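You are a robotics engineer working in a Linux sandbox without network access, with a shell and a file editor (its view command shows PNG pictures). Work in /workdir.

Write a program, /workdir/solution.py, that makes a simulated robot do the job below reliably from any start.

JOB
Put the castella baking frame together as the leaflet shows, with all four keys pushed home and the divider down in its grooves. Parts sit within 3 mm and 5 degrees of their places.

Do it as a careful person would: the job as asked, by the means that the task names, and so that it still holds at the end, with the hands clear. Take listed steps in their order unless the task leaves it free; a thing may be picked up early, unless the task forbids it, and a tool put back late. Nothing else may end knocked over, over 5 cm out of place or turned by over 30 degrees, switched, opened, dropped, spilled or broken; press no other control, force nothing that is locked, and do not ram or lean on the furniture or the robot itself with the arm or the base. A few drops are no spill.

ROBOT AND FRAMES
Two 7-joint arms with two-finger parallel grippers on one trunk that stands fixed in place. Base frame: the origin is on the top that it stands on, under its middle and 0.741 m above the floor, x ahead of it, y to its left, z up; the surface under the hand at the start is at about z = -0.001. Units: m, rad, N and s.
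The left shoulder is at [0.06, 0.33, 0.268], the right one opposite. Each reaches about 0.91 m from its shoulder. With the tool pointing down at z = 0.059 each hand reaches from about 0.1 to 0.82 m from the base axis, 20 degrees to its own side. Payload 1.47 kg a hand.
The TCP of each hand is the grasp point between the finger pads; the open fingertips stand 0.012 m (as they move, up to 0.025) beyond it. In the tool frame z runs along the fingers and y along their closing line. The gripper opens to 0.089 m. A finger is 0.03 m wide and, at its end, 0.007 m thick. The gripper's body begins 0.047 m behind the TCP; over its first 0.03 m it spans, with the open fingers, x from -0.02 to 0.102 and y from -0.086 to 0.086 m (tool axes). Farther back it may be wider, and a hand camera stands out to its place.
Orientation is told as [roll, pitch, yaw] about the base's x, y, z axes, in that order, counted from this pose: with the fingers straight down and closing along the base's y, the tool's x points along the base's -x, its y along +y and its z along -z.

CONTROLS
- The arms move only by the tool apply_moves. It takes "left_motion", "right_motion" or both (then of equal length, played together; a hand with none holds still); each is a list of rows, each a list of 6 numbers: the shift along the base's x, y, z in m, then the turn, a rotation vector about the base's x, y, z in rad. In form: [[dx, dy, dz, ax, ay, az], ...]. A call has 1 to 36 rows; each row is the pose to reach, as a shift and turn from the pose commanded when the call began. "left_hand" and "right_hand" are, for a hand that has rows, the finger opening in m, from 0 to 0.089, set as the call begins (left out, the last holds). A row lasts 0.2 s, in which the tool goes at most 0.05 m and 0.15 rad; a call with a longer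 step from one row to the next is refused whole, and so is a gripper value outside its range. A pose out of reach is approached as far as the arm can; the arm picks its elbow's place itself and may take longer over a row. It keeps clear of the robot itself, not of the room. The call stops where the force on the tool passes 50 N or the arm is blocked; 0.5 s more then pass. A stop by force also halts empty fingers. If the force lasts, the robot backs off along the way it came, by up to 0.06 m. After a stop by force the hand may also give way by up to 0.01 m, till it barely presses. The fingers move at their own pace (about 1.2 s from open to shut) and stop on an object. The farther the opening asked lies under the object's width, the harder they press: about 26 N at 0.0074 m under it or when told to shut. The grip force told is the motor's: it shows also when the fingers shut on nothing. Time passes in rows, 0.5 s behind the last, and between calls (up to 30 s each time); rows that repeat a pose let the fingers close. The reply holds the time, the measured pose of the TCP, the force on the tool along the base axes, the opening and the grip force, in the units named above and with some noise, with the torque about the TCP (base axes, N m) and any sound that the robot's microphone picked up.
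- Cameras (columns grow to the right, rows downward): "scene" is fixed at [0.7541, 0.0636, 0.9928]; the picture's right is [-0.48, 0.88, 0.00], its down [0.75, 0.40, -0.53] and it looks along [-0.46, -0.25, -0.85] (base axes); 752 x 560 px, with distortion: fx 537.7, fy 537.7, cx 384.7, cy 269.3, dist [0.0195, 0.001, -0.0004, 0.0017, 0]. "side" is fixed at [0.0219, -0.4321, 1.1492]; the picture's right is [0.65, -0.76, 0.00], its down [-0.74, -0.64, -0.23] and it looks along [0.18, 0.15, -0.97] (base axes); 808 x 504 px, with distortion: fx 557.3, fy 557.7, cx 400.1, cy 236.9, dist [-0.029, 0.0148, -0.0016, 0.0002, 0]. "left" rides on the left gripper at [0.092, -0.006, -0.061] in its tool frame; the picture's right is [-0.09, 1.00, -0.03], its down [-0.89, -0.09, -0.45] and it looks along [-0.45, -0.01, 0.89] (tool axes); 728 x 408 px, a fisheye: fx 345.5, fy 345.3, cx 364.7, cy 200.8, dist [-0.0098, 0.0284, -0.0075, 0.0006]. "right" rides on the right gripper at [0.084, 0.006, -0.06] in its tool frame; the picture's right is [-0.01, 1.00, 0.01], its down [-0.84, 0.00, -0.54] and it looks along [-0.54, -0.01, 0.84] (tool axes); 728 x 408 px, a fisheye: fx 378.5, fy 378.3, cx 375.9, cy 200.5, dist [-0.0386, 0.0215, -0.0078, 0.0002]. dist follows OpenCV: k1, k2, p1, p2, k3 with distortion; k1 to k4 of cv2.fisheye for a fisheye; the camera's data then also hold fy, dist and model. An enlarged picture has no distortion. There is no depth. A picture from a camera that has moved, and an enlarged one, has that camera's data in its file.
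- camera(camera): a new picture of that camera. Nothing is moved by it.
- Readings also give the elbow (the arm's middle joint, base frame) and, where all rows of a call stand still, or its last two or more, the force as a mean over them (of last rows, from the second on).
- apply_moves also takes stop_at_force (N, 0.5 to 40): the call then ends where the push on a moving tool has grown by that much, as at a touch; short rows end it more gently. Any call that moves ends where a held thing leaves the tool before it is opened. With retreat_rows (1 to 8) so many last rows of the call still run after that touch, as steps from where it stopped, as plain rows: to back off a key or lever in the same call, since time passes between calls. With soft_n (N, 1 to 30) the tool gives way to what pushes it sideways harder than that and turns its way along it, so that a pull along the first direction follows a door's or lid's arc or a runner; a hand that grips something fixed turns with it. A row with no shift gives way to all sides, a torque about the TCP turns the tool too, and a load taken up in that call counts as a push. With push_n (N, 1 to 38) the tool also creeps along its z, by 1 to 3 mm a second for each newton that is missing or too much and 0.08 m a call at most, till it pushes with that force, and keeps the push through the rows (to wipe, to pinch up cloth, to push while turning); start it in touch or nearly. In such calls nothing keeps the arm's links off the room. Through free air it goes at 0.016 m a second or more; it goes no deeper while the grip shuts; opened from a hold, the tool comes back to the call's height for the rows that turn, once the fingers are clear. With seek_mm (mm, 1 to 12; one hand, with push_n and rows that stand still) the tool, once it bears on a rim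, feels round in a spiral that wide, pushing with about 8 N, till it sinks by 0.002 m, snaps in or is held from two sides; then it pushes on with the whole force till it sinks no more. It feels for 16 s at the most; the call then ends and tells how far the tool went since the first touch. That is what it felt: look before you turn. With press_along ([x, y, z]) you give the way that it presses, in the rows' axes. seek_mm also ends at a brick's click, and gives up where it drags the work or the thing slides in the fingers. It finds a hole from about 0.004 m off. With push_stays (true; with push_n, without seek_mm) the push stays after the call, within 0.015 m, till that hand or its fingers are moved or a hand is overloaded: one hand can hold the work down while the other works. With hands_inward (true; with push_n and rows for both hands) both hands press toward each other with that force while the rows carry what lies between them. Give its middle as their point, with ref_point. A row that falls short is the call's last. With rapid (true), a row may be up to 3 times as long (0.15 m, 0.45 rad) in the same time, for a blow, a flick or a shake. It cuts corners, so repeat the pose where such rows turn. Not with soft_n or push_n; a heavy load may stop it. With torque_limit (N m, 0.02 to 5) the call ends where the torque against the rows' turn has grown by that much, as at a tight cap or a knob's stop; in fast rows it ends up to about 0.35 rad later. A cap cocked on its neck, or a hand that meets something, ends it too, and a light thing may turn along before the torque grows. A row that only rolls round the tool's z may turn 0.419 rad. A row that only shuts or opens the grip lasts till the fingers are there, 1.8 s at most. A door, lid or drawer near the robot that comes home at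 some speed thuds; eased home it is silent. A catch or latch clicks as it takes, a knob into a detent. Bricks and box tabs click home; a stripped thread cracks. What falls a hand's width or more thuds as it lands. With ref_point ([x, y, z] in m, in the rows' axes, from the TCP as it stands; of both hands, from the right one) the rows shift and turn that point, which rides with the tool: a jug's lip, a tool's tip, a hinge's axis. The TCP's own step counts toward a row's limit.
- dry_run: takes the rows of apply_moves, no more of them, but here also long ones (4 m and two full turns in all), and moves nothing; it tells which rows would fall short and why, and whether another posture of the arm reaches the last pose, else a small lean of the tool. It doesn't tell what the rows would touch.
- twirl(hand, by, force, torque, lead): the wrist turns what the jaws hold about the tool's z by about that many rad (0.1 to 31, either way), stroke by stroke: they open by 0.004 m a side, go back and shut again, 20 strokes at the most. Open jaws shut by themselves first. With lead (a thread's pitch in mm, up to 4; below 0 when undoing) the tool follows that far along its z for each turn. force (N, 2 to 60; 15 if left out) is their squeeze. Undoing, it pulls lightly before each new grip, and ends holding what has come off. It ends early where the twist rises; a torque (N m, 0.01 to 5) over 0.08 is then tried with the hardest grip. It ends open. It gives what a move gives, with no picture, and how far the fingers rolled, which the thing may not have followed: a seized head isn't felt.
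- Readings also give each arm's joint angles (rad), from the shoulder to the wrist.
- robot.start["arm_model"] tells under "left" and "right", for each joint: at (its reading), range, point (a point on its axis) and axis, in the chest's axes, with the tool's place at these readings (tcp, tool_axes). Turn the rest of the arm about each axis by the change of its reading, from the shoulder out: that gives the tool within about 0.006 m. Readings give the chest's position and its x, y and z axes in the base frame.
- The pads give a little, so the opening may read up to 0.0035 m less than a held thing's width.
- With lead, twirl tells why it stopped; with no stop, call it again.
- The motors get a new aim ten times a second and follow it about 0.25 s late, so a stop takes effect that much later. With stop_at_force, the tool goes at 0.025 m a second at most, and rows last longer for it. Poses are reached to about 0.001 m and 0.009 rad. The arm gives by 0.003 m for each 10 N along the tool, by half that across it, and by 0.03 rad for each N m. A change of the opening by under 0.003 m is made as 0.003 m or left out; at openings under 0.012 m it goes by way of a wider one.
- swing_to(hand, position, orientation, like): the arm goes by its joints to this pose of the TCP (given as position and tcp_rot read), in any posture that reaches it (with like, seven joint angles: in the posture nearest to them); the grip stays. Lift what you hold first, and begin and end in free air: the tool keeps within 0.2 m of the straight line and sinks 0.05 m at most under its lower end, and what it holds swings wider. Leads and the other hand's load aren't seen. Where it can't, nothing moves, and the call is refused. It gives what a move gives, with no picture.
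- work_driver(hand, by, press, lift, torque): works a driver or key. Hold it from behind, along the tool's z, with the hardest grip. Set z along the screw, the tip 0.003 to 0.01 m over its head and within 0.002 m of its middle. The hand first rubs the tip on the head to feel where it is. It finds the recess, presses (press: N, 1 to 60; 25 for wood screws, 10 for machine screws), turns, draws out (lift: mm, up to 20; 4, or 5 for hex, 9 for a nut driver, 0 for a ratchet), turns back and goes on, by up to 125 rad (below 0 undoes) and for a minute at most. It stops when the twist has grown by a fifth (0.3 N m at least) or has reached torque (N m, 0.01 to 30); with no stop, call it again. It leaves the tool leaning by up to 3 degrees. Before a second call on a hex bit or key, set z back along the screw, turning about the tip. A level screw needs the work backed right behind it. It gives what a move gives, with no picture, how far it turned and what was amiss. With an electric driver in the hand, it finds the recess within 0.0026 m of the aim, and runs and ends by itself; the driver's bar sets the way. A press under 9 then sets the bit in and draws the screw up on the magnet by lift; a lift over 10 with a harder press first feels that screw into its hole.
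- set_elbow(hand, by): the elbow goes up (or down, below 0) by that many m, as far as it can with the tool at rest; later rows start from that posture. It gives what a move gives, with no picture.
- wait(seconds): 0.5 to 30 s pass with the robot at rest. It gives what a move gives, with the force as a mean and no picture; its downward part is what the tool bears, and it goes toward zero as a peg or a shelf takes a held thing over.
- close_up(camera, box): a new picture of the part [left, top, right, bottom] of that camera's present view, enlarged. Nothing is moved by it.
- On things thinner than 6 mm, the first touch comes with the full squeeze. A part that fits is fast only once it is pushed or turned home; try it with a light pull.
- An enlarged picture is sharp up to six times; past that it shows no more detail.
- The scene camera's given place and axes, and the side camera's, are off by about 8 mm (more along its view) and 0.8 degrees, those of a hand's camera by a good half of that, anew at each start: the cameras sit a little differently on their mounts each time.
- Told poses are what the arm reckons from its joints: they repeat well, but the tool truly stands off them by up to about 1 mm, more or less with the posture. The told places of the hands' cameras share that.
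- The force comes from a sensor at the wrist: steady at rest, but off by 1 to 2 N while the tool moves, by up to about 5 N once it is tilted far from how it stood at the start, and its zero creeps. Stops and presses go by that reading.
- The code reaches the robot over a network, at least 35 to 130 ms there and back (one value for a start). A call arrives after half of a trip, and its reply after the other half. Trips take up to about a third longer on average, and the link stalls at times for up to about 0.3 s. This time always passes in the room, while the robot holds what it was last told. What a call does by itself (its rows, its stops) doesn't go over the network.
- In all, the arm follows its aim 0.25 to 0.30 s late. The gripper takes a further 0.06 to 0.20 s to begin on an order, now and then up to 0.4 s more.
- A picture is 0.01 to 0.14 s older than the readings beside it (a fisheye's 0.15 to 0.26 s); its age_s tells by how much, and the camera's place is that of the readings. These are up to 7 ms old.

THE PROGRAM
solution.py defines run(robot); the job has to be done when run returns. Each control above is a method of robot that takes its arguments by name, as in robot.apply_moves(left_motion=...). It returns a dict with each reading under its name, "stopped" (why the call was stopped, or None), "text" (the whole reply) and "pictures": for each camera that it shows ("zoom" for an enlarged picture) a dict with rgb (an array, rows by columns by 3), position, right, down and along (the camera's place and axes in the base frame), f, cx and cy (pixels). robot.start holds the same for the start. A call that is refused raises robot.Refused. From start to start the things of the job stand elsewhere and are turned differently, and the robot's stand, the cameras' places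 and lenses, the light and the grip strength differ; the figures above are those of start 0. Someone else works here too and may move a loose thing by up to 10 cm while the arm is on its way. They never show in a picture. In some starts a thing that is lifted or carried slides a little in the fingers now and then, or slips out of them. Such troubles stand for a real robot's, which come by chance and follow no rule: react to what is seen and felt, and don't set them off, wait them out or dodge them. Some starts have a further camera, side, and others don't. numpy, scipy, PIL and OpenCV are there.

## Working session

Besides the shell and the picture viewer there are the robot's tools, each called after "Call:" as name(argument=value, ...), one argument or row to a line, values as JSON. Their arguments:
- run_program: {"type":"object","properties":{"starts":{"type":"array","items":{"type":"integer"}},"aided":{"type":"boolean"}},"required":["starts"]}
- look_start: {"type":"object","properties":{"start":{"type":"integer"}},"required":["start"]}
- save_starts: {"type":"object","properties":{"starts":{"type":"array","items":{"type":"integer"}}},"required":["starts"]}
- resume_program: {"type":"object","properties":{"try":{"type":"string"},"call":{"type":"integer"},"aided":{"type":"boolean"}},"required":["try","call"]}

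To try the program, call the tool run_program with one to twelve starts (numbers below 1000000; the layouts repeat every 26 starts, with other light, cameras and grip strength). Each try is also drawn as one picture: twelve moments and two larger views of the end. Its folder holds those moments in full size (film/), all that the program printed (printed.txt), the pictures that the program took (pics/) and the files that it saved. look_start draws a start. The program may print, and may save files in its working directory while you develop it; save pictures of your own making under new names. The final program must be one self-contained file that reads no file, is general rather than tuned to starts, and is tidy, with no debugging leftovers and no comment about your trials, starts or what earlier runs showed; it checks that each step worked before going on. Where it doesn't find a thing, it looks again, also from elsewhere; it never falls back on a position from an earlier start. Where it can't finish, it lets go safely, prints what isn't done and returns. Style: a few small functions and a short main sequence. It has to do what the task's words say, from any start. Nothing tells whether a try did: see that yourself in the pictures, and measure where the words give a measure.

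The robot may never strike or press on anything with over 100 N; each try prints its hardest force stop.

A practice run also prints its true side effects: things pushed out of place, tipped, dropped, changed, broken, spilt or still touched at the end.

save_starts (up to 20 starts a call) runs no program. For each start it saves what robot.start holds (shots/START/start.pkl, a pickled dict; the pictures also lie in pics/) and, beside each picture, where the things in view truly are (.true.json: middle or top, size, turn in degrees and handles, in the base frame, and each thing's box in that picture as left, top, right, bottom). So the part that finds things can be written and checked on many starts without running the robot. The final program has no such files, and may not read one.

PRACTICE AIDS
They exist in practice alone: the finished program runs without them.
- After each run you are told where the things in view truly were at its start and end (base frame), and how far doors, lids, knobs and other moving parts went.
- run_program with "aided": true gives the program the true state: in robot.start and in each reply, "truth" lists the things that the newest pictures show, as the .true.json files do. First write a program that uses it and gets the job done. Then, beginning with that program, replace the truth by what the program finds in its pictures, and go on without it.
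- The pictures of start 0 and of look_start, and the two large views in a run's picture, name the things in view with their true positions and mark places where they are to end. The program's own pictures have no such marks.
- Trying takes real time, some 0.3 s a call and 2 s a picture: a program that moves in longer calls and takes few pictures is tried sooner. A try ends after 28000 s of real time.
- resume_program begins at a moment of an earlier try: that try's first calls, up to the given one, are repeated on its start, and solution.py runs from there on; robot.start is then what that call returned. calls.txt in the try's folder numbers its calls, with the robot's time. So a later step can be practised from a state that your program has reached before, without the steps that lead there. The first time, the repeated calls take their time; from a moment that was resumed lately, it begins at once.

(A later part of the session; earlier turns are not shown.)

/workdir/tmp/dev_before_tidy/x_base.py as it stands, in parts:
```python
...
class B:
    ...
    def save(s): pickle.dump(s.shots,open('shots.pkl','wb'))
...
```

```bash
cd /workdir && cat dev/p6_assembly.py
```

```text
from p5_handling import *


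# ---------------------------------------------------------------- the frame

class Seat:
    """Where a part belongs in the frame (mm and quarter turns), and from how far off it is slid there."""

    def __init__(self, shape, at, quarters, run=0, limits=(3, 2.5, 2, 0.06)):
        self.shape, self.at, self.turn = shape, np.array(at) * MM, Z * quarters * np.pi / 2
        self.run, self.limits = run * MM, limits

    def pose(self, cell, frame=None, out=0.0):
        frame = cell.base.T @ pose(0.064 * cell.scale * Y) if frame is None else frame
        return frame @ pose((self.at + out * self.run * Y) * cell.scale, self.turn)

    def facing(self, cell, part, out=0.0):
        """The seat's pose, turned the way round that the part is."""
        poses = self.pose(cell, out=out) @ self.shape.alike
        return poses[np.argmin(norm(change(poses, part.T), axis=1))]

    def holds(self, cell, limits=None):
        """The part that is within the limits (mm along, across and up the frame, and rad) of the seat, if any."""
        for part in cell.of(self.shape):
            way = change(self.facing(cell, part), part.T)
            if (np.r_[abs(way[:3] @ cell.base.T[:3, :3]) / MM, norm(way[3:])] < (limits or self.limits)).all():
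                return part
        return None

    def zone(self, cell, frame=None):
        """The room that the part and the fingers beside it pass through."""
        half = abs(pose(turn=self.turn)[:3, :3]) @ self.shape.half
        low, high = (self.at - half) / MM - 16, (self.at + half + self.run * Y) / MM + 16
        return placed(MIDDLE.pose(cell, frame) @ pose(turn=-MIDDLE.turn), boxes(*np.c_[low, high]), cell.scale)


FIRST_SIDE = Seat(SIDE, (0, -64, 0), 0)
ENDS = [Seat(END, (x, 0, 0), 1, run=66) for x in (-100, 100)]
SECOND_SIDE = Seat(SIDE, (0, 64, 0), 2, run=64, limits=(2.5, 2, 2, 0.02))
# Holes and grooves fix the keys and the divider sideways, so it is their depth that is checked closely.
KEYS = [Seat(KEY, (x, 84 * s, 16.3), s, limits=(8, 8, 2.2, 0.2))
        for x, s in ((-100, -1), (100, 1), (100, -1), (-100, 1))]
MIDDLE = Seat(DIVIDER, (0, 0, 0), 1, limits=(5, 5, 1.8, 0.1))
WALLS = [FIRST_SIDE, *ENDS, SECOND_SIDE]
SNUG = (1.3, 2, 2, 0.02)        # the second side's limits before the keys lock it
PATIENCE = 12                   # how many rounds may start with equally many parts left


def plan_joint(cell, seat, frame, start, others):
    """Grasps for one hand to steady the first side while the other slides a part from `start` to its seat."""
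    base, goal = FIRST_SIDE.pose(cell, frame), seat.pose(cell, frame)
    stroke = axis(base, 1) * dot(axis(base, 1), place(goal) - place(start))
    stages, seated = np.array([stroke, NIL, stroke + HOVER * Z, HOVER * Z]), placed(goal, seat.shape.bulk, cell.scale)

    def usable(hand, shape, T, shifts, obstacles):
        every = grasps(cell, shape, T)
        square = near(every.approach @ every.hold, np.eye(4), MM, 0.01) & (every.opening > every.width + 0.012)
        every = pick(every, square)
        tools = moved((T @ every.approach)[:, None], shifts)
        kept = within_reach(hand, tools[:, :2]).all(1)
        for k in range(len(shifts[:2])):
            kept[kept] = room_from_above(hand, tools[kept, k], every.opening[kept], obstacles) > 0.003
        angles = hand.joints(tools[kept])
        swinging_in = angles[:, -1:] - np.c_[[0.12, 0.25]] * np.eye(7)[0]
        angles = np.concatenate([angles, swinging_in], 1)
        return pick(every, kept), hand.body(hand.tool_at(angles), angles, 0.04)

    best = np.inf,
    for worker in cell.hands:
        pushes, pushing = usable(worker, seat.shape, start, stages, others)
        stays, staying = usable(worker.other, SIDE, base, NIL[None], np.concatenate([others, seated]))
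        awkward = stays.cost + 20 * abs(place(stays.approach)[:, 0] - seat.at[0])
        for k in np.argsort(awkward):
            better = np.flatnonzero(1.5 * pushes.cost + awkward[k] < best[0])
            for stage in range(pushing.shape[1]):
                if len(better):
                    better = better[gap(pushing[better, stage], claimed(staying[k, 0]), 0.018) >= 0.018]
            for j in better[:1]:
                best = 1.5 * pushes.cost[j] + awkward[k], worker, pick(pushes, j), pick(stays, k)
    if np.isinf(best[0]):
        raise Setback(f"the hands have no room to slide the {seat.shape.name} home")
    return best


def plan_site(cell):
    """The long side to begin with and the frame's pose: in reach of both hands, with the fewest parts to move."""
    x, y, quarter = choices(np.arange(-0.3, 0.3, 0.02), np.arange(-0.07, 0.071, 0.014), np.arange(4))
    sides, ends = cell.of(SIDE), cell.of(END)
    frames = cell.settled(SIDE, cell.board @ pose(x * X + y * Y, quarter * np.pi / 2 * Z))
    frames = np.concatenate([frames, [upright(side) @ pose(0.064 * cell.scale * Y) for side in sides]])
    feet = np.array([(x, y, 0) for x in (-115, 115) for y in (-80, 140)]) * MM * cell.scale
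    zones = np.stack([seat.zone(cell, frames) for seat in WALLS], 1)
    fixed = np.concatenate([grown(cell.bulk(cell.of(HOLDER)), 0.02), TRUNK, *(hand.column for hand in cell.hands)])
    free = (cell.on_board(apply(frames, feet), 0.008).all(1) & (gap(zones, fixed) > 0).all(1)
            & (gap(zones, cell.furniture) > -0.008).all(1) & (frames[:, 2, 2] > 0.99))
    frames, zones = frames[free], zones[free]
    crossing = {part: (gap(zones, cell.bulk([part]), 0.05) < 0.04 * part.fallen) * (1 + part.fallen)
                for part in cell.parts}
    spans = np.array([norm((place(frames) - hand.shoulder)[:, :2], axis=1) for hand in cell.hands])
    crowding = -12 * gap(zones, cell.bulk(cell.of(HOLDER) + cell.of(DIVIDER)), 0.08).min(1).clip(0)
    drawbacks, sites = crowding + 60 * ((spans - 0.47) ** 2).sum(0), []
    for (first, second), pair, order in itertools.product(*map(itertools.permutations, (sides, ends, (1, 2)))):
        turns = {part: k for k, part in enumerate((first, *pair, second))}
        moves = sum(crossing[part][:, [0, *order, 3][:turns.get(part, 4)]].max(1, initial=0) for part in cell.parts)
        cost = moves + ~near(FIRST_SIDE.pose(cell, frames), upright(first), MM, 0.01) + drawbacks
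        sites += [(cost[k], k, first) for k in np.argsort(cost)[:60]]
    plans, tried = [], []
    for cost, k, first in sorted(sites, key=lambda site: site[0]):
        if len(plans) < 4 and not any(near(frames[k], frames[j], 0.045, 0.3) for j in tried):
            tried.append(k)
            if strain := attempt(rehearse, cell, frames[k]):
                plans.append((cost + 0.25 * strain, first, frames[k]))
            note("site", cost, strain, place(frames[k]), axis(frames[k], 1))
    if not plans:
        raise Setback("there is no place to build the frame")
    return min(plans, key=lambda plan: plan[0])[1:]


def pairings(cell, holes):
    """The least awkward ways to share the holes out among the keys, and how awkward they are."""
    def awkward(hand, poses):
        tools = poses[:, None] @ every.approach
        usable = within_reach(hand, tools)
        room = np.zeros(usable.shape)
        room[usable] = room_from_above(hand, tools[usable], np.full(usable.sum(), 0.04), hand.other.parked)
        return every.cost / 2 + 0.04 / room.clip(1e-6)

    every, starts = grasps(cell, KEY, holes[0]), np.array([key.T for key in cell.of(KEY)])
    effort = np.where(near(starts[:, None], holes, 0.012, 0.25), -5, 30)
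    for hand in cell.hands:
        taking = awkward(hand, starts) * (starts[:, 2, 2:3] > 0.9)
        effort = np.minimum(effort, (taking[:, None] + awkward(hand, holes)).min(2))
    orders = np.array(list(itertools.permutations(range(len(holes)))))
    efforts = effort[np.arange(len(starts)), orders].sum(1)
    return orders[efforts < efforts.min() + 1], efforts.min()


def rehearse(cell, frame):
    """How awkward it would be to build the frame at this pose."""
    fixed = cell.bulk(cell.of(HOLDER) + cell.of(KEY))
    joints = [plan_joint(cell, seat, frame, seat.pose(cell, frame, 1), fixed)[0] for seat in WALLS[1:]]
    return sum(joints) + pairings(cell, np.array([seat.pose(cell, frame) for seat in KEYS]))[1]


def upright(part):
    """The part's pose, taken the way round that has its z axis upward."""
    poses = part.T @ part.shape.alike
    return poses[np.argmax(poses[:, 2, 2])]


def make_room(cell, zone, part):
    """Moves what else stands loose in the zone to free places on the board; returns whether it could."""
    cleared = True
    for other in loose(cell):
        if other is not part and gap(cell.bulk([other]), zone) < -0.003:
            spots = free_spots(cell, other, other.T)
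            spots = spots[gap(placed(spots, other.shape.bulk, cell.scale), zone) > 0]
            if len(spots) and (held := lift(cell, other, spots[:60:5])):
                set_down(*held)
            else:
                cleared = False
    return cleared


def fetch(cell, goals, zone=boxes()):
    """Clears the zone and lifts the first part that can be had for one of its goals, making room if need be."""
    for margin, part in itertools.product((0, 0.07), goals):
        if margin:
            make_room(cell, grown(cell.bulk([part]), margin), part)
        if (make_room(cell, zone, part) or make_room(cell, zone, None)) and (held := lift(cell, part, goals[part])):
            return held
    raise Setback(f"there is no way to get the {part.shape.name} to its place")


def on_track(cell, seat):
    """The part that stands ready for its seat or is partly in it."""
    return cell.base and seat.holds(cell, (14, seat.run / MM + 24, 3, 0.2))


def built(cell):
    """The walls that are in the frame or on their way into it."""
    return [part for seat in WALLS if (part := on_track(cell, seat))]


def loose(cell):
    """The parts that are neither in the frame nor in the holder."""
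    staying = *built(cell), cell.base and MIDDLE.holds(cell), *cell.of(HOLDER)
    return [part for part in cell.parts if part not in staying and not (part.shape is KEY and part.T[2, 2] > 0.9)]


def find_frame(cell):
    """Takes as the frame's first side the one with the most walls at it, once building has begun and it has any."""
    def walls_at(side):
        side.T, cell.base = upright(side), side
        return len(built(cell)) + 0.1 * sum(bool(seat.holds(cell)) for seat in ENDS) + 0.05 * (side is former)

    former = cell.base
    if walls_at(max(cell.of(SIDE), key=walls_at)) < 2 or not len(cell.site):
        cell.base = None


def account_for_keys(cell):
    """Where a key was not found, shifts the fallen planks that may hide it before the next search."""
    if len(cell.of(KEY)) < len(KEYS):
        make_room(cell, cell.bulk(part for part in loose(cell) if part.fallen and part.shape is not KEY), None)
        raise Setback("a key is nowhere to be seen")


def lay_first_side(cell):
    """Step 1: one long side stands where there is room to build."""
    side, frame = (cell.base, None) if cell.base else plan_site(cell)
    cell.site = np.concatenate([seat.zone(cell, frame) for seat in (*WALLS, MIDDLE)])
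    if not near(FIRST_SIDE.pose(cell, frame), upright(side), MM, 0.01):
        set_down(*fetch(cell, {side: FIRST_SIDE.pose(cell, frame)[None]}, FIRST_SIDE.zone(cell, frame)))
    side.T, cell.base = upright(side), side


def join(cell, seats, limits=None):
    """Steps 2 and 3: each part is stood in front of its seat and slid home."""
    def bother(choice):
        seat, part = choice
        return (sum(gap(cell.bulk([other]), seat.zone(cell)) < -0.003 for other in loose(cell) if other is not part)
                + 3 * min(gap(cell.bulk([part]), wall.zone(cell)) for wall in open_seats))

    for _ in range(len(seats) + 3):
        open_seats = [seat for seat in seats if not seat.holds(cell, limits)]
        if not open_seats:
            return
        ready = [(seat, on_track(cell, seat)) for seat in open_seats if on_track(cell, seat)]
        spare = [part for part in loose(cell) if part.shape is seats[0].shape]
        seat, part = ready[0] if ready else min(itertools.product(open_seats, spare), key=bother)
        if ready:
            make_room(cell, seat.zone(cell), part)
        else:
            set_down(*fetch(cell, {part: seat.pose(cell, out=1)[None]}, seat.zone(cell)))
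        slide_home(cell, seat, part)
    raise Setback(f"a {seats[0].shape.name} does not go home")


def way_home(cell, seat, part):
    """The poses that the part slides through. The second side goes on askew, to catch one tenon after the other."""
    goal, (along, outward) = seat.facing(cell, part), cell.base.T[:3, :2].T
    out = dot(outward, place(part.T) - place(goal))
    way = [moved(goal, outward * out)]
    if seat is SECOND_SIDE and out > 0.036 * cell.scale:
        ends = [on_track(cell, end).T for end in ENDS]
        tips = [place(T) + axis(T, 0) * np.sign(dot(axis(T, 0), outward)) * 0.1125 * cell.scale for T in ends]
        asides, outs = (tips - place(goal)) @ along - np.array([-0.1, 0.1]) * cell.scale, (tips - place(goal)) @ outward
        note("tips", asides / MM, outs / MM)
        way = []
        for aside, depths in zip(asides.repeat(2), np.array([(-6, -15), (8, -6), (8, -6), (12, 10)]) * MM):
            first, second = outs - depths
            skew = (second - first) / 0.2 / cell.scale
            way.append(moved(goal, along * aside + outward * (first + second) / 2, Z * skew))
    return way + [moved(goal, outward * min(out, 0.015)), moved(goal, -0.0015 * outward)]


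def slide_home(cell, seat, part):
    """One hand steadies the first side while the other slides the part along the board into its seat."""
    def plan():
        return plan_joint(cell, seat, None, part.T, cell.bulk(p for p in cell.parts if p is not part))

    if not (joint := attempt(plan)):
        make_room(cell, grown(np.concatenate([FIRST_SIDE.zone(cell), seat.zone(cell)]), 0.04), part)
    _, hand, push, stay = joint or plan()
    note("joint", hand.name, _, place(push.approach), axis(push.approach, 2), place(stay.approach), axis(stay.approach, 2))
    study(hand.other, built(cell))
    way = np.array(way_home(cell, seat, part)) @ inv(part.T)
    take(hand.other, cell.base, stay)
    take(hand, part, push)
    for tool in way @ hand.aim:
        stopped = hand.glide(tool, 0.003, stop_at_force=7)
        note("slid", bool(stopped), change(tool, hand.T) / MM, hand.reading("ft_force"), hand.other.reading("ft_force"))
        if stopped:
            break
    release(hand)
    release(hand.other)
    withdraw(hand)
    withdraw(hand.other)
    study(hand, built(cell))
    note("home", change(seat.facing(cell, part), part.T)[:3] @ cell.base.T[:3, :3] / MM)


def key_hole(cell, seat):
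    """Where the key belongs, going by the tenon and the side that it sits between."""
    T = seat.pose(cell)
    end, side = (min(cell.of(shape), key=lambda part: norm(place(part.T) - place(T))) for shape in (END, SIDE))
    off_end, off_side = (dot(place(T) - place(part.T), axis(part.T, 1)) for part in (end, side))
    return moved(T, -off_end * axis(end.T, 1) - (off_side + 0.02 * cell.scale) * axis(side.T, 1))


def grooves(cell):
    """Where the divider belongs, going by the two grooves."""
    a, b = (place(side.T) for side in cell.of(SIDE))
    return framed((a + b) / 2, unit(b - a), np.cross(Z, unit(b - a)), Z)


def lower_into(hand, seat, where, stages):
    """Lowers the load to where() by stages (mm aside and above) and pushes it home, while the other hand watches."""
    cell, part = hand.cell, hand.load

    def tool(aside, above):
        return moved(where() @ pose(aside * MM * X), above * MM * cell.scale * Z) @ inv(hand.hold)

    walls, (hover, mouth, entered) = built(cell), stages
    for _ in range(5):
        hand.travel(tool(*hover))
        watched = watch(hand, place(part.T) - part.shape.half[2] * Z)
        look(hand, walls, watched)
        note("aim", watched, change(hand.aim, tool(*hover)) / MM)
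        if near(hand.aim, tool(*hover), 0.012, 0.15):
            hand.glide(tool(*hover), 0.004)
            descent = (mouth, 0.004), (entered, 0.0015)
            if not any(hand.glide(tool(*stage), step, stop_at_force=5) for stage, step in descent):
                break
            note("blocked", change(where(), part.T) / MM, hand.reading("ft_force"))
            hand.glide(tool(*hover), 0.008)
    else:
        raise Setback(f"the {part.shape.name} does not enter its place")
    hand.glide(tool(0, -3), 0.003, stop_at_force=14)
    note("pushed", change(where(), part.T) / MM, hand.reading("ft_force"))
    release(hand)
    hand.glide(moved(hand.aim, hover[1] * MM * Z), 0.015)
    part.T = where()
    look(hand, walls + [part], watched)
    note("seated", change(where(), part.T) / MM)
    if not seat.holds(cell):
        raise Setback(f"the {part.shape.name} did not go home")
    part.T, part.resting = where(), True


def insert_keys(cell):
    """Step 4: the keys go down through the tenons, flat side to the frame; fallen and far keys go first."""
    def ease(key):
        distance = min(norm(place(key.T) - hand.shoulder) for hand in cell.hands)
        return key.T[2, 2] / 2 - distance + cell.rng.exponential(3 * cell.unrest)

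    while vacant := [k for k, seat in enumerate(KEYS) if not seat.holds(cell)]:
        holes = np.array([key_hole(cell, seat) for seat in KEYS])
        orders, _ = pairings(cell, holes)
        goals = {key: holes[np.intersect1d(options, vacant)] for key, options in zip(cell.of(KEY), orders.T)}
        spare = sorted((key for key in goals if len(goals[key])), key=ease)
        stuck = [key for key in spare if gap(placed(holes[vacant], KEY.bulk, cell.scale), cell.bulk([key])).min() < 0]
        hand, goal = fetch(cell, {key: goals[key] for key in stuck or spare})
        seat = KEYS[np.argmin(norm(place(holes - goal), axis=1))]
        lower_into(hand, seat, lambda: key_hole(cell, seat), ((2, 75), (1, 46), (0.7, 32)))


def insert_divider(cell):
    """Step 5: the divider goes down its grooves."""
    if not MIDDLE.holds(cell):
        hand, goal = fetch(cell, {cell.of(DIVIDER)[0]: grooves(cell)[None]})
        flip = inv(grooves(cell)) @ goal
        lower_into(hand, MIDDLE, lambda: grooves(cell) @ flip, ((0, 84), (0, 74), (0, 60)))


def undone(cell):
    """The names of the parts that are not in their places."""
    return [seat.shape.name for seat in (*WALLS, *KEYS, MIDDLE) if not (cell.base and seat.holds(cell))]


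def assemble(cell):
    """The leaflet's five steps; each passes over what is done already."""
    account_for_keys(cell)
    lay_first_side(cell)
    join(cell, ENDS)
    join(cell, [SECOND_SIDE], None if any(seat.holds(cell) for seat in KEYS) else SNUG)
    insert_keys(cell)
    insert_divider(cell)


def run(robot):
    """Looks and builds in rounds till a look shows the frame whole; rounds without progress vary their choices."""
    cell = Cell(robot)
    cell.find_bench([cell.view(name, picture) for name, picture in robot.start["pictures"].items()])
    rounds = collections.Counter()
    while rounds[left := len(undone(cell))] < PATIENCE:
        cell.unrest = min(0.04 * rounds[left] ** 2, 0.8)
        rounds[left] += 1
        try:
            survey(cell)
            find_frame(cell)
            if not undone(cell):
                break
            assemble(cell)
        except (Setback, robot.Refused) as setback:
            note("SETBACK", *(f.name for f in traceback.extract_tb(setback.__traceback__)[1:]))
            print(f"Setback: {setback}.")
            for hand in sorted(cell.hands, key=lambda hand: bool(hand.load)):
                attempt(let_go, hand)
    for hand in cell.hands:
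        attempt(hand.park)
    print(f"Not in place: {', '.join(undone(cell))}." if undone(cell) else "The frame is together.")
```

```bash
cd /workdir && python3 -c "
from PIL import Image
import glob
fs=['719_left','723_left','725_left','729_right','731_right','735_right']
W=Image.new('RGB',(728*2,408*3))
for i,f in enumerate(fs):
    W.paste(Image.open(f'runs/048_start9116/pics/{f}.png'),(728*(i%2),408*(i//2)))
W.save('tmp/v9116.png')
"
```

```text
(no output)
```

View /workdir/tmp/v9116.png

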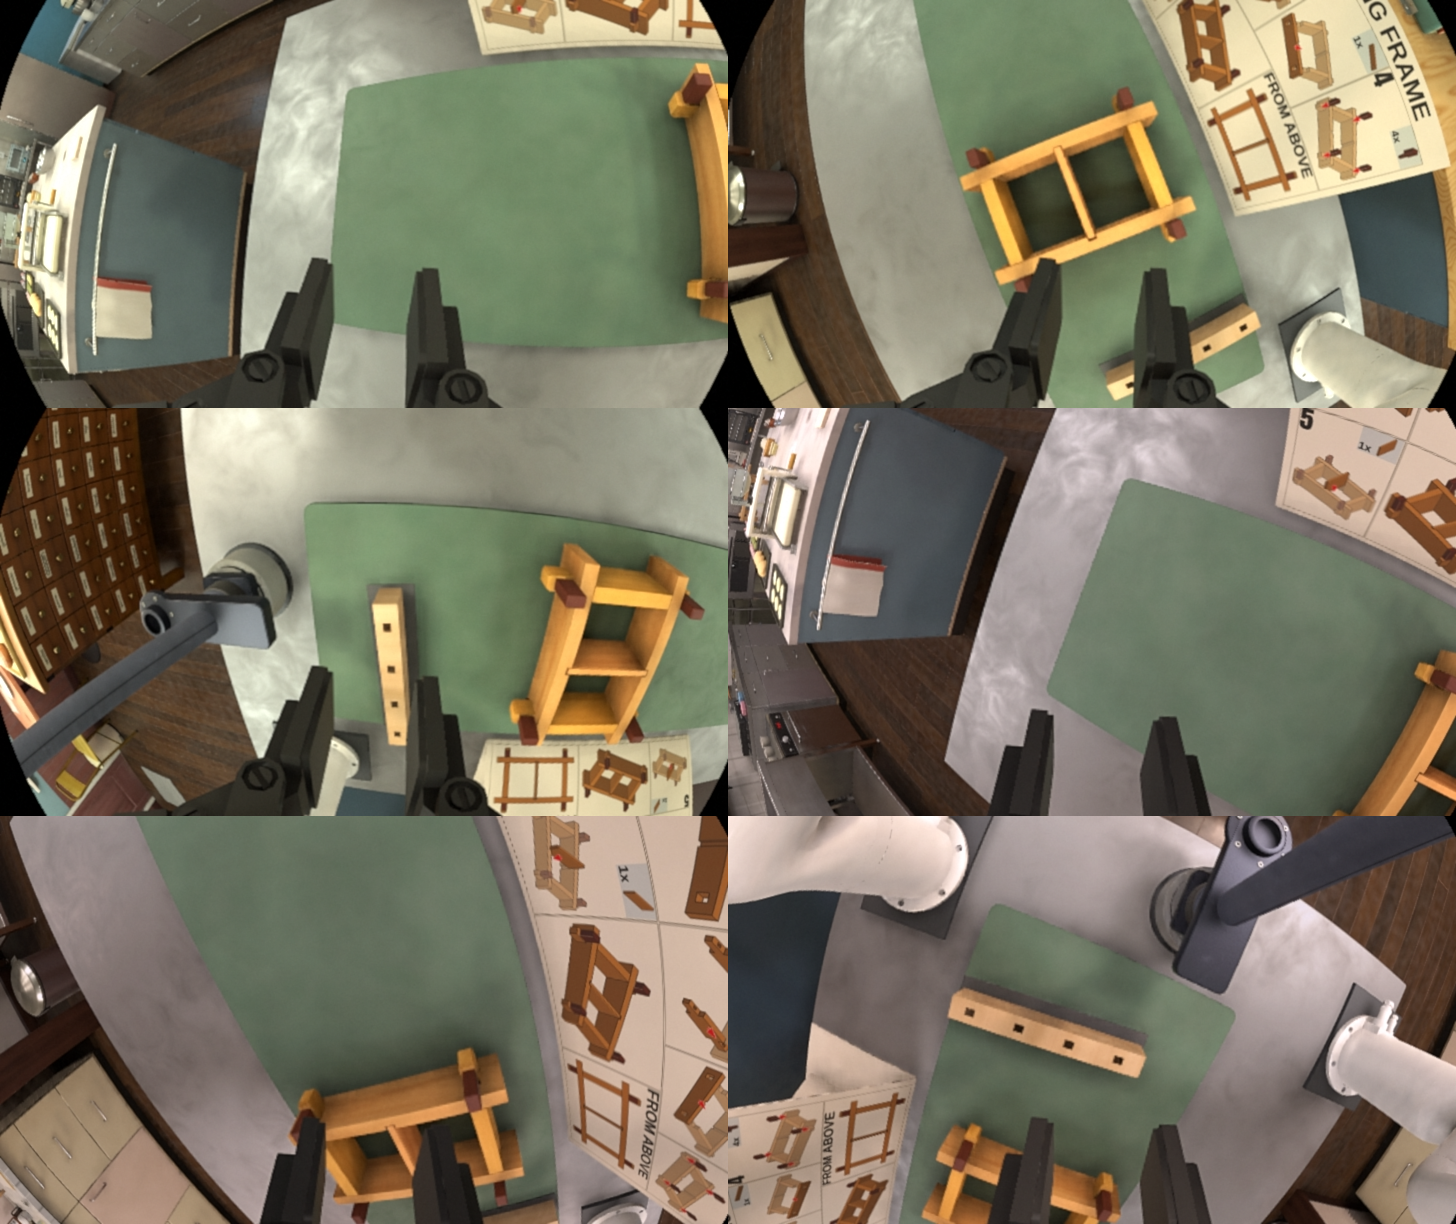

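```bash
cd /workdir && cat dev/p5_handling.py
```

```text
from p4_vision import *


# ---------------------------------------------------------------- gripping and carrying

HOVER = 0.065
PAD = np.hstack(choices(np.arange(-14, 15, 2), 0, np.arange(-29, 0, 2))) * MM      # spots on a pad, from its tip
Grasp = collections.namedtuple("Grasp", "approach hold width opening cost")


def grasps(cell, shape, T):
    """All ways to grip a part that lies at T, as one Grasp of arrays, the best first.

    approach is the open tool's pose in the part's frame, hold the part's pose in the shut tool's
    frame. They differ where the tool leans out to reach a plank, which then tips to the fingers.
    """
    middle, half = shape.bulk[0, 3:] * cell.scale
    up, found = np.argmax(abs(T[2, :3])), []
    for across in (k for k in range(3) if k != up and half[k] < 0.04):
        y, z, width = np.eye(3)[across], -np.eye(3)[up] * np.sign(T[2, up]), 2 * half[across]
        extent = np.clip(half[3 - up - across] + (-0.014 if up == 2 else 0.005), 0, 0.09)
        offsets = np.linspace(-extent, extent, 1 + 2 * int(np.ceil(extent / (0.01 if shape is KEY else 0.023))))
        rolls = (0, 0.18, -0.18, 0.32, -0.32, 0.46, -0.46, 0.64, -0.64) if up == 2 and shape is not KEY else (0,)
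        offset, pitch, share, roll, spare, flip = choices(offsets, (0, 0.3, -0.3, 0.55, -0.55, 0.8, -0.8),
                                                          (0.95, 0.72, 0.5), rolls, (0.018, 0.011, 0.006), (0, np.pi))
        depth = share * half[2] if up == 2 else share * (2 * half[up] - 1.4 * MM) - 0.015 * np.sin(abs(pitch))
        grip = (framed(middle - z * half[up], np.cross(y, z), y, z) @ pose(offset * X + depth * Z, pitch * Y)
                @ pose(-fingertip(width) * Z, flip * Z))
        opening = np.minimum(width + spare + 0.09 * abs(roll), WIDEST)
        touched = (abs(apply(grip, PAD + fingertip(width) * Z) - middle) < half).all(2).sum(1, keepdims=True)
        cost = (abs(offset) * 14 + abs(pitch) * 1.5 + abs(roll) * 8 + (1 - share) * 2.5 + 0.008 / spare + 60 * width
                + np.where(touched > 9, 30 / (touched + 1), np.inf))
        found.append((pose(-0.004 * abs(roll) * z, roll * np.cross(y, z)) @ grip, inv(grip),
                      np.full(len(grip), width), opening[:, 0], cost[:, 0]))
    every = Grasp(*map(np.concatenate, zip(*found)))
    every.cost[:] += cell.rng.exponential(cell.unrest, len(every.cost))
    return pick(every, np.argsort(every.cost)[:np.isfinite(every.cost).sum()])


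def pick(every, index):
    return Grasp(*(column[index] for column in every))


def within_reach(hand, tools):
    steep = tools[..., 2, 2] < -0.6
    steep[steep] = hand.reaches(tools[steep]) & hand.reaches(moved(tools[steep], HOVER * Z))
    return steep


def room_from_above(hand, tools, openings, obstacles):
    """The least clearance on the way straight down to each tool pose."""
    room = np.zeros(len(tools))
    for opening in np.unique(openings):
        ways = moved(tools[openings == opening, None], Z * np.c_[[0, 0.3, 0.6, 1]] * HOVER)
        room[openings == opening] = hand.room(ways, opening, obstacles).min(1)
    return room


def free_grasps(hand, shape, T, obstacles):
    """The hand's grasps, square to the faces, that are in reach and free on a part at T."""
    every = grasps(hand.cell, shape, T)
    every = pick(every, near(every.approach @ every.hold, np.eye(4), MM, 0.01))
    every = pick(every, within_reach(hand, T @ every.approach))
    obstacles = np.concatenate([obstacles, hand.other.parked, placed(T, shape.bulk, hand.cell.scale)])
    return pick(every, room_from_above(hand, T @ every.approach, every.opening, obstacles) > MM)


def plan_carry(cell, part, start, goals):
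    """A hand, a grasp and one of the goals such that the part can be taken from `start` and put there."""
    every = grasps(cell, part.shape, start)
    takes, puts = start @ every.approach, goals[:, None] @ inv(every.hold)
    others, plans = cell.bulk(p for p in cell.parts if p is not part), []
    for hand in cell.hands:
        obstacles = np.concatenate([others, hand.other.parked])
        usable = np.flatnonzero(within_reach(hand, takes))
        pairs = np.argwhere(within_reach(hand, puts[:, usable]).T)
        for first in range(0, len(pairs), 120):
            k, goal = usable[pairs[first:first + 120, 0]], pairs[first:first + 120, 1]
            room = room_from_above(hand, takes[k], every.opening[k],
                                   np.concatenate([obstacles, placed(start, part.shape.bulk, cell.scale)]))
            room = np.minimum(room, room_from_above(hand, puts[goal, k], every.opening[k], obstacles))
            cost = every.cost[k] + 0.003 / room.clip(1e-6, 0.01) + (1 + puts[goal, k, 2, 2])
            best = np.argmin(cost)
            if room[best] > 0.8 * MM:
                plans.append((cost[best], hand, pick(every, k[best]), goals[goal[best]]))
                break
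    return min(plans, key=lambda plan: plan[0])[1:] if plans else None


def backed_off(approach):
    """Tool poses on the way out of a grasp, along the tool."""
    return approach[..., None, :, :] @ pose(-Z * HOVER * np.c_[[0, 0.5, 1]])


def meeting_place(cell, part, giver, give, receive):
    """A pose of the part, low over a free stretch of the board, at which the hands can hold it in these two grasps."""
    level = Rotation.align_vectors([-Z], [axis(give.approach + receive.approach, 2)])[0].as_rotvec()
    x, y, z, turn = choices(np.arange(-0.36, 0.37, 0.06), (-0.06, 0, 0.06), (0.07, 0.11, 0.16, 0.22),
                            np.arange(0, 6.2, np.pi / 8))
    spots = cell.board @ pose(x * X + y * Y + z * Z, turn * Z) @ pose(turn=level)
    ways = {giver: backed_off(give.approach), giver.other: backed_off(receive.approach)}
    others = cell.bulk(p for p in cell.parts if p is not part)
    for hand, way in ways.items():
        spots = spots[hand.reaches(spots[:, None] @ way, -0.1).all(1)]
        spots = spots[hand.room(spots[:, None] @ way, WIDEST, others).min(1) > 0.015]
    obstacles = np.concatenate([others, cell.furniture, cell.ground])
    spots = spots[gap(placed(spots, part.shape.bulk, cell.scale), obstacles) > 0.025]
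    below = gap(placed(cell.settled(part.shape, spots), part.shape.bulk, cell.scale), others, 0.1)
    for spot in spots[np.argsort(spots[:, 2, 3] - below)][:60]:
        a, b = (hand.body(spot @ way, hand.joints(spot @ way), 0.04) for hand, way in ways.items())
        if min(gap(a[:, -3:], b[0], 0.04).min(), gap(b[:, -3:], a[0], 0.04).min()) >= 0.04:
            return spot
    return None


def plan_hand_over(cell, part, start, goals):
    """A hand, its grasp to take the part up, the other's grasp to put it at a goal, where they meet, and the goal."""
    def grippers(every):
        return np.array([np.concatenate([*placed(backed_off(approach), np.concatenate([fingers(opening), PALM])),
                                         placed(approach, fingers(width))])
                         for approach, _, width, opening, _ in zip(*every)])

    others, pairs = cell.bulk(p for p in cell.parts if p is not part), []
    for giver in cell.hands:
        gives = pick(free_grasps(giver, part.shape, start, others), slice(80))
        for goal in goals[:4 if len(gives.cost) else 0]:
            receives = pick(free_grasps(giver.other, part.shape, goal, others), slice(80))
            receiving = grippers(receives)
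            for k, giving in enumerate(grippers(gives) if len(receiving) else ()):
                room = gap(receiving, giving, 0.02)
                for j in np.flatnonzero(room > 0.003):
                    cost = gives.cost[k] + receives.cost[j] + 0.01 / room[j]
                    pairs.append((cost, giver, pick(gives, k), pick(receives, j), goal))
    for _, giver, give, receive, goal in sorted(pairs, key=lambda pair: pair[0])[:30]:
        if (spot := meeting_place(cell, part, giver, give, receive)) is not None:
            return giver, give, receive, spot, goal
    return None


def take(hand, part, grasp, back=Z):
    """Looks at the part from close by, moves in around it and grips it."""
    if abs(hand.opening - grasp.opening) > 0.002:
        hand.set_opening(grasp.opening)
    hand.travel(moved(part.T @ grasp.approach, HOVER * back))
    planned = part.T
    look(hand, [part])
    if not near(planned, part.T, 0.008, 0.2):
        raise Setback(f"the {part.shape.name} has been moved")
    tool = part.T @ grasp.approach
    hand.glide(moved(tool, 0.04 * back), pause=1)
    if hand.glide(tool, stop_at_force=6) or not near(hand.T, tool, 0.003, 0.05):
        raise Setback(f"the fingers met something beside the {part.shape.name}")
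    hand.set_opening(0)
    note("grip", part.shape.name, hand.opening, grasp.width, hand.reading("ft_force"))
    if not -0.004 < hand.opening - grasp.width < 0.002:
        hand.set_opening(grasp.opening)
        raise Setback(f"the fingers did not close on the {part.shape.name}")
    hand.load, hand.hold, hand.width, hand.loose_width = part, grasp.hold, hand.opening, grasp.opening


def take_up(part, hand, grasp, goal):
    note("lift", part.shape.name, hand.name, grasp.cost, grasp.opening, place(grasp.approach), axis(grasp.approach, 2))
    hand.other.park()
    take(hand, part, grasp)
    part.resting = False
    hand.check_load()
    return hand, goal


def withdraw(hand):
    """Draws the fingers straight up, clear of all the parts, or as far as the wall leaves room for the elbow."""
    way = line(hand.aim, moved(hand.aim, Z * max(hand.cell.level + 0.14 - hand.aim[2, 3], 0.02)), 0.01)[:1:-1]
    hand.glide(way[hand.wall_room(hand.joints(way)).clip(max=0).argmax()], 0.015)


def release(hand):
    hand.load = None
    hand.set_opening(hand.loose_width)


def remoteness(cell, spots):
    """How far the poses are outside the range in which the nearer arm works at ease."""
    span = np.min([norm((place(spots) - hand.shoulder)[..., :2], axis=-1) for hand in cell.hands], 0)
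    return (abs(span - 0.44) - 0.16).clip(0)


def free_spots(cell, part, close_to, enough=0.03):
    """Poses in which the part could be left on the board, clear of the frame's site, the best first."""
    x, y, turn = choices(np.arange(-0.42, 0.42, 0.015), np.arange(-0.15, 0.151, 0.015), np.arange(0, 6.2, np.pi / 12))
    stance = moved(plumb(part.T), -place(part.T))
    spots = cell.settled(part.shape, cell.board @ pose(x * X + y * Y, turn * Z) @ stance)
    spots = spots[cell.on_board(apply(spots, np.c_[[0.7, -0.7]] * part.shape.bulk[0, 4] * cell.scale), 0.012).all(1)]
    solids = placed(spots, part.shape.bulk, cell.scale)
    others = np.concatenate([cell.bulk(p for p in cell.parts if p is not part), cell.furniture, TRUNK])
    room = np.minimum(gap(solids, cell.site, enough) + 0.012, gap(solids, others, enough))
    cost = norm(change(spots, close_to) * [1, 1, 1, 0, 0, 0.05], axis=1) - 10 * room + 3 * remoteness(cell, spots)
    return spots[room > 0.012][np.argsort(cost[room > 0.012])]


def stop_over(cell, part, goals, planner):
    """Moves the part to a place, if there is one, from which the planner can get it to one of the goals."""
    for spot in free_spots(cell, part, goals[0], 0.06)[:1000:23]:
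        if (plan := plan_carry(cell, part, part.T, spot[None])) and planner(cell, part, spot, goals):
            set_down(*take_up(part, *plan))
            break


def hand_over(part, giver, give, receive, spot, goal):
    """One hand takes up the part and passes it to the other, which can so hold upright what had fallen over."""
    note("hand over", place(spot), place(receive.approach), axis(receive.approach, 2))
    take_up(part, giver, give, spot)
    giver.travel(spot @ inv(giver.hold))
    look(giver, [])
    take(giver.other, part, receive, -axis(part.T @ receive.approach, 2))
    release(giver)
    giver.glide(backed_off(giver.aim)[-1], 0.015)
    giver.park()
    return giver.other, goal


def pressing_poses(cell, part):
    """Tool poses that have the shut fingertips on top of the part, those at its middle first."""
    middle, half = part.shape.bulk[0, 3:] * cell.scale
    offsets = np.hstack(choices(*[(0, 0.6, -0.6)] * 3)) * half
    points = apply(part.T, middle + offsets[np.argsort(norm(offsets, axis=1))])
    sky, rays = points[0] + Z, unit(points - points[0] - Z)
    tops = moved(cell.board, sky + rays * first_hit(sky, rays, cell.bulk([part]))[:, None] - place(cell.board))
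    turn, lean = choices(np.arange(16) * np.pi / 8, (0, 0.01, -0.01, 0.25, -0.25, 0.45, -0.45, 0.6, -0.6))
    stances = pose(turn=turn * Z) @ pose(turn=lean * Y) @ pose(fingertip(0) * Z - 0.012 * np.sign(lean) * X) @ DOWN
    return (tops[:, None] @ stances).reshape(-1, 4, 4)


def plan_drag(cell, part):
    """A hand, its pose on top of a fallen part, and a shift that leaves more room to grip the part."""
    others = np.concatenate([cell.bulk(p for p in cell.parts if p is not part), cell.furniture, TRUNK])
    lengths = np.c_[np.arange(0, 0.21, 0.01)]
    shifts = lengths[..., None] * axis(pose(turn=np.c_[np.arange(64)] * np.pi / 32 * Z), 0)
    spots, grasp = moved(part.T, shifts), pick(grasps(cell, part.shape, part.T), slice(2))
    room = gap(placed(spots, part.shape.bulk, cell.scale), others)
    aboard = cell.on_board(place(spots), 0.03)
    passable = (room > min(room[0, 0], 0) - 2 * MM) & (aboard | ~aboard[0])
    gripper = placed(spots[:, :, None] @ grasp.approach, np.concatenate([fingers(grasp.opening[0]), PALM]))
    ease = gap(gripper, others, 0.015).max(2) - 0.3 * remoteness(cell, spots) - 0.05 * lengths
    better = (np.cumprod(passable, 0) > 0) & (ease > ease[0, 0] + 0.002)
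    tools, order = pressing_poses(cell, part), np.argsort(-cell.rng.normal(ease, cell.unrest / 15)[better])
    for shift, hand in itertools.product(shifts[better][order[:30]], cell.hands):
        ways = moved(tools[:, None], np.array([NIL, shift, 0.03 * Z]))
        ways = ways[hand.reaches(ways, 0.05).all(1)][:300]
        for way in ways[hand.room(ways, 0, np.concatenate([others, hand.other.parked])).min(1) > 0.002][:1]:
            return hand, way[0], shift
    return None


def drag(part, hand, tool, shift):
    """Draws a fallen part along the board with the shut fingers pressed lightly on it."""
    note("drag", part.shape.name, hand.name, shift, axis(tool, 2))
    hand.other.park()
    hand.set_opening(0)
    hand.travel(moved(tool, 0.02 * Z))
    if hand.glide(moved(tool, -0.012 * Z), 0.003, stop_at_force=3):
        hand.glide(hand.aim, pause=4, push_n=8, press_along=[0, 0, -1])
        hand.glide(moved(hand.aim, shift), 0.003, push_n=8, press_along=[0, 0, -1], stop_at_force=12)
        part.T = moved(part.T, (place(hand.T) - place(tool)) * [1, 1, 0])
    withdraw(hand)
    hand.aim = hand.T
    find_again(hand.cell, part)


def cramped(cell, part):
    """Whether the fingers could only just get around the part, or not at all."""
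    others = grown(cell.bulk(p for p in cell.parts if p is not part), 0.003)
    return not any(len(free_grasps(hand, part.shape, part.T, others).cost) for hand in cell.hands)


def lift(cell, part, goals, drags=2):
    """Gets the part into a grip that suits one of the goals, if it can; returns the hand and that goal."""
    alike = (goals[:, None] @ part.shape.alike).reshape(-1, 4, 4)
    way_out = functools.cache(lambda: drags and abs(part.T[2, 2]) < 0.95 and plan_drag(cell, part))
    if not (part.fallen and cramped(cell, part) and way_out()):
        for planner, action in ((plan_carry, take_up), (plan_hand_over, hand_over)):
            plan = planner(cell, part, part.T, alike)
            if not plan and (action is hand_over if part.fallen else part.shape is not KEY):
                stop_over(cell, part, alike, planner)
                plan = planner(cell, part, part.T, alike)
            if plan:
                return action(part, *plan)
    if not way_out():
        return None
    drag(part, *way_out())
    return lift(cell, part, goals, drags - 1)


def set_down(hand, goal):
    """Stands the hand's load on the board."""
    part = hand.load
    hand.travel(moved(goal, 0.03 * Z) @ inv(hand.hold))
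    look(hand, [])
    hand.glide(moved(goal, 0.02 * Z) @ inv(hand.hold), 0.01, pause=1)
    hand.glide(goal @ inv(hand.hold), 0.002, stop_at_force=5)
    note("set down", change(goal, part.T) / MM)
    part.T, part.resting = goal, True
    release(hand)
    withdraw(hand)


def let_go(hand):
    """Leaves what the hand holds on a roomy place near by, and draws the hand up."""
    cell, part = hand.cell, hand.load
    if part and not part.resting and not hand.other.load:
        attempt(hand.other.park)
        spots = free_spots(cell, part, part.T, 0.09)
        spots = spots[cell.on_board(place(spots), 0.07) & within_reach(hand, spots @ inv(hand.hold))][:3000:7]
        for spot in spots[hand.present_room(moved(spots, 0.02 * Z) @ inv(hand.hold)) > 0.012][:1]:
            attempt(set_down, hand, spot)
        if hand.load:
            attempt(lambda: hand.glide(cell.settled(part.shape, part.T) @ inv(hand.hold), stop_at_force=3))
    if hand.load:
        release(hand)
    if hand.aim[2, 3] < cell.level + 0.135:
        withdraw(hand)
```

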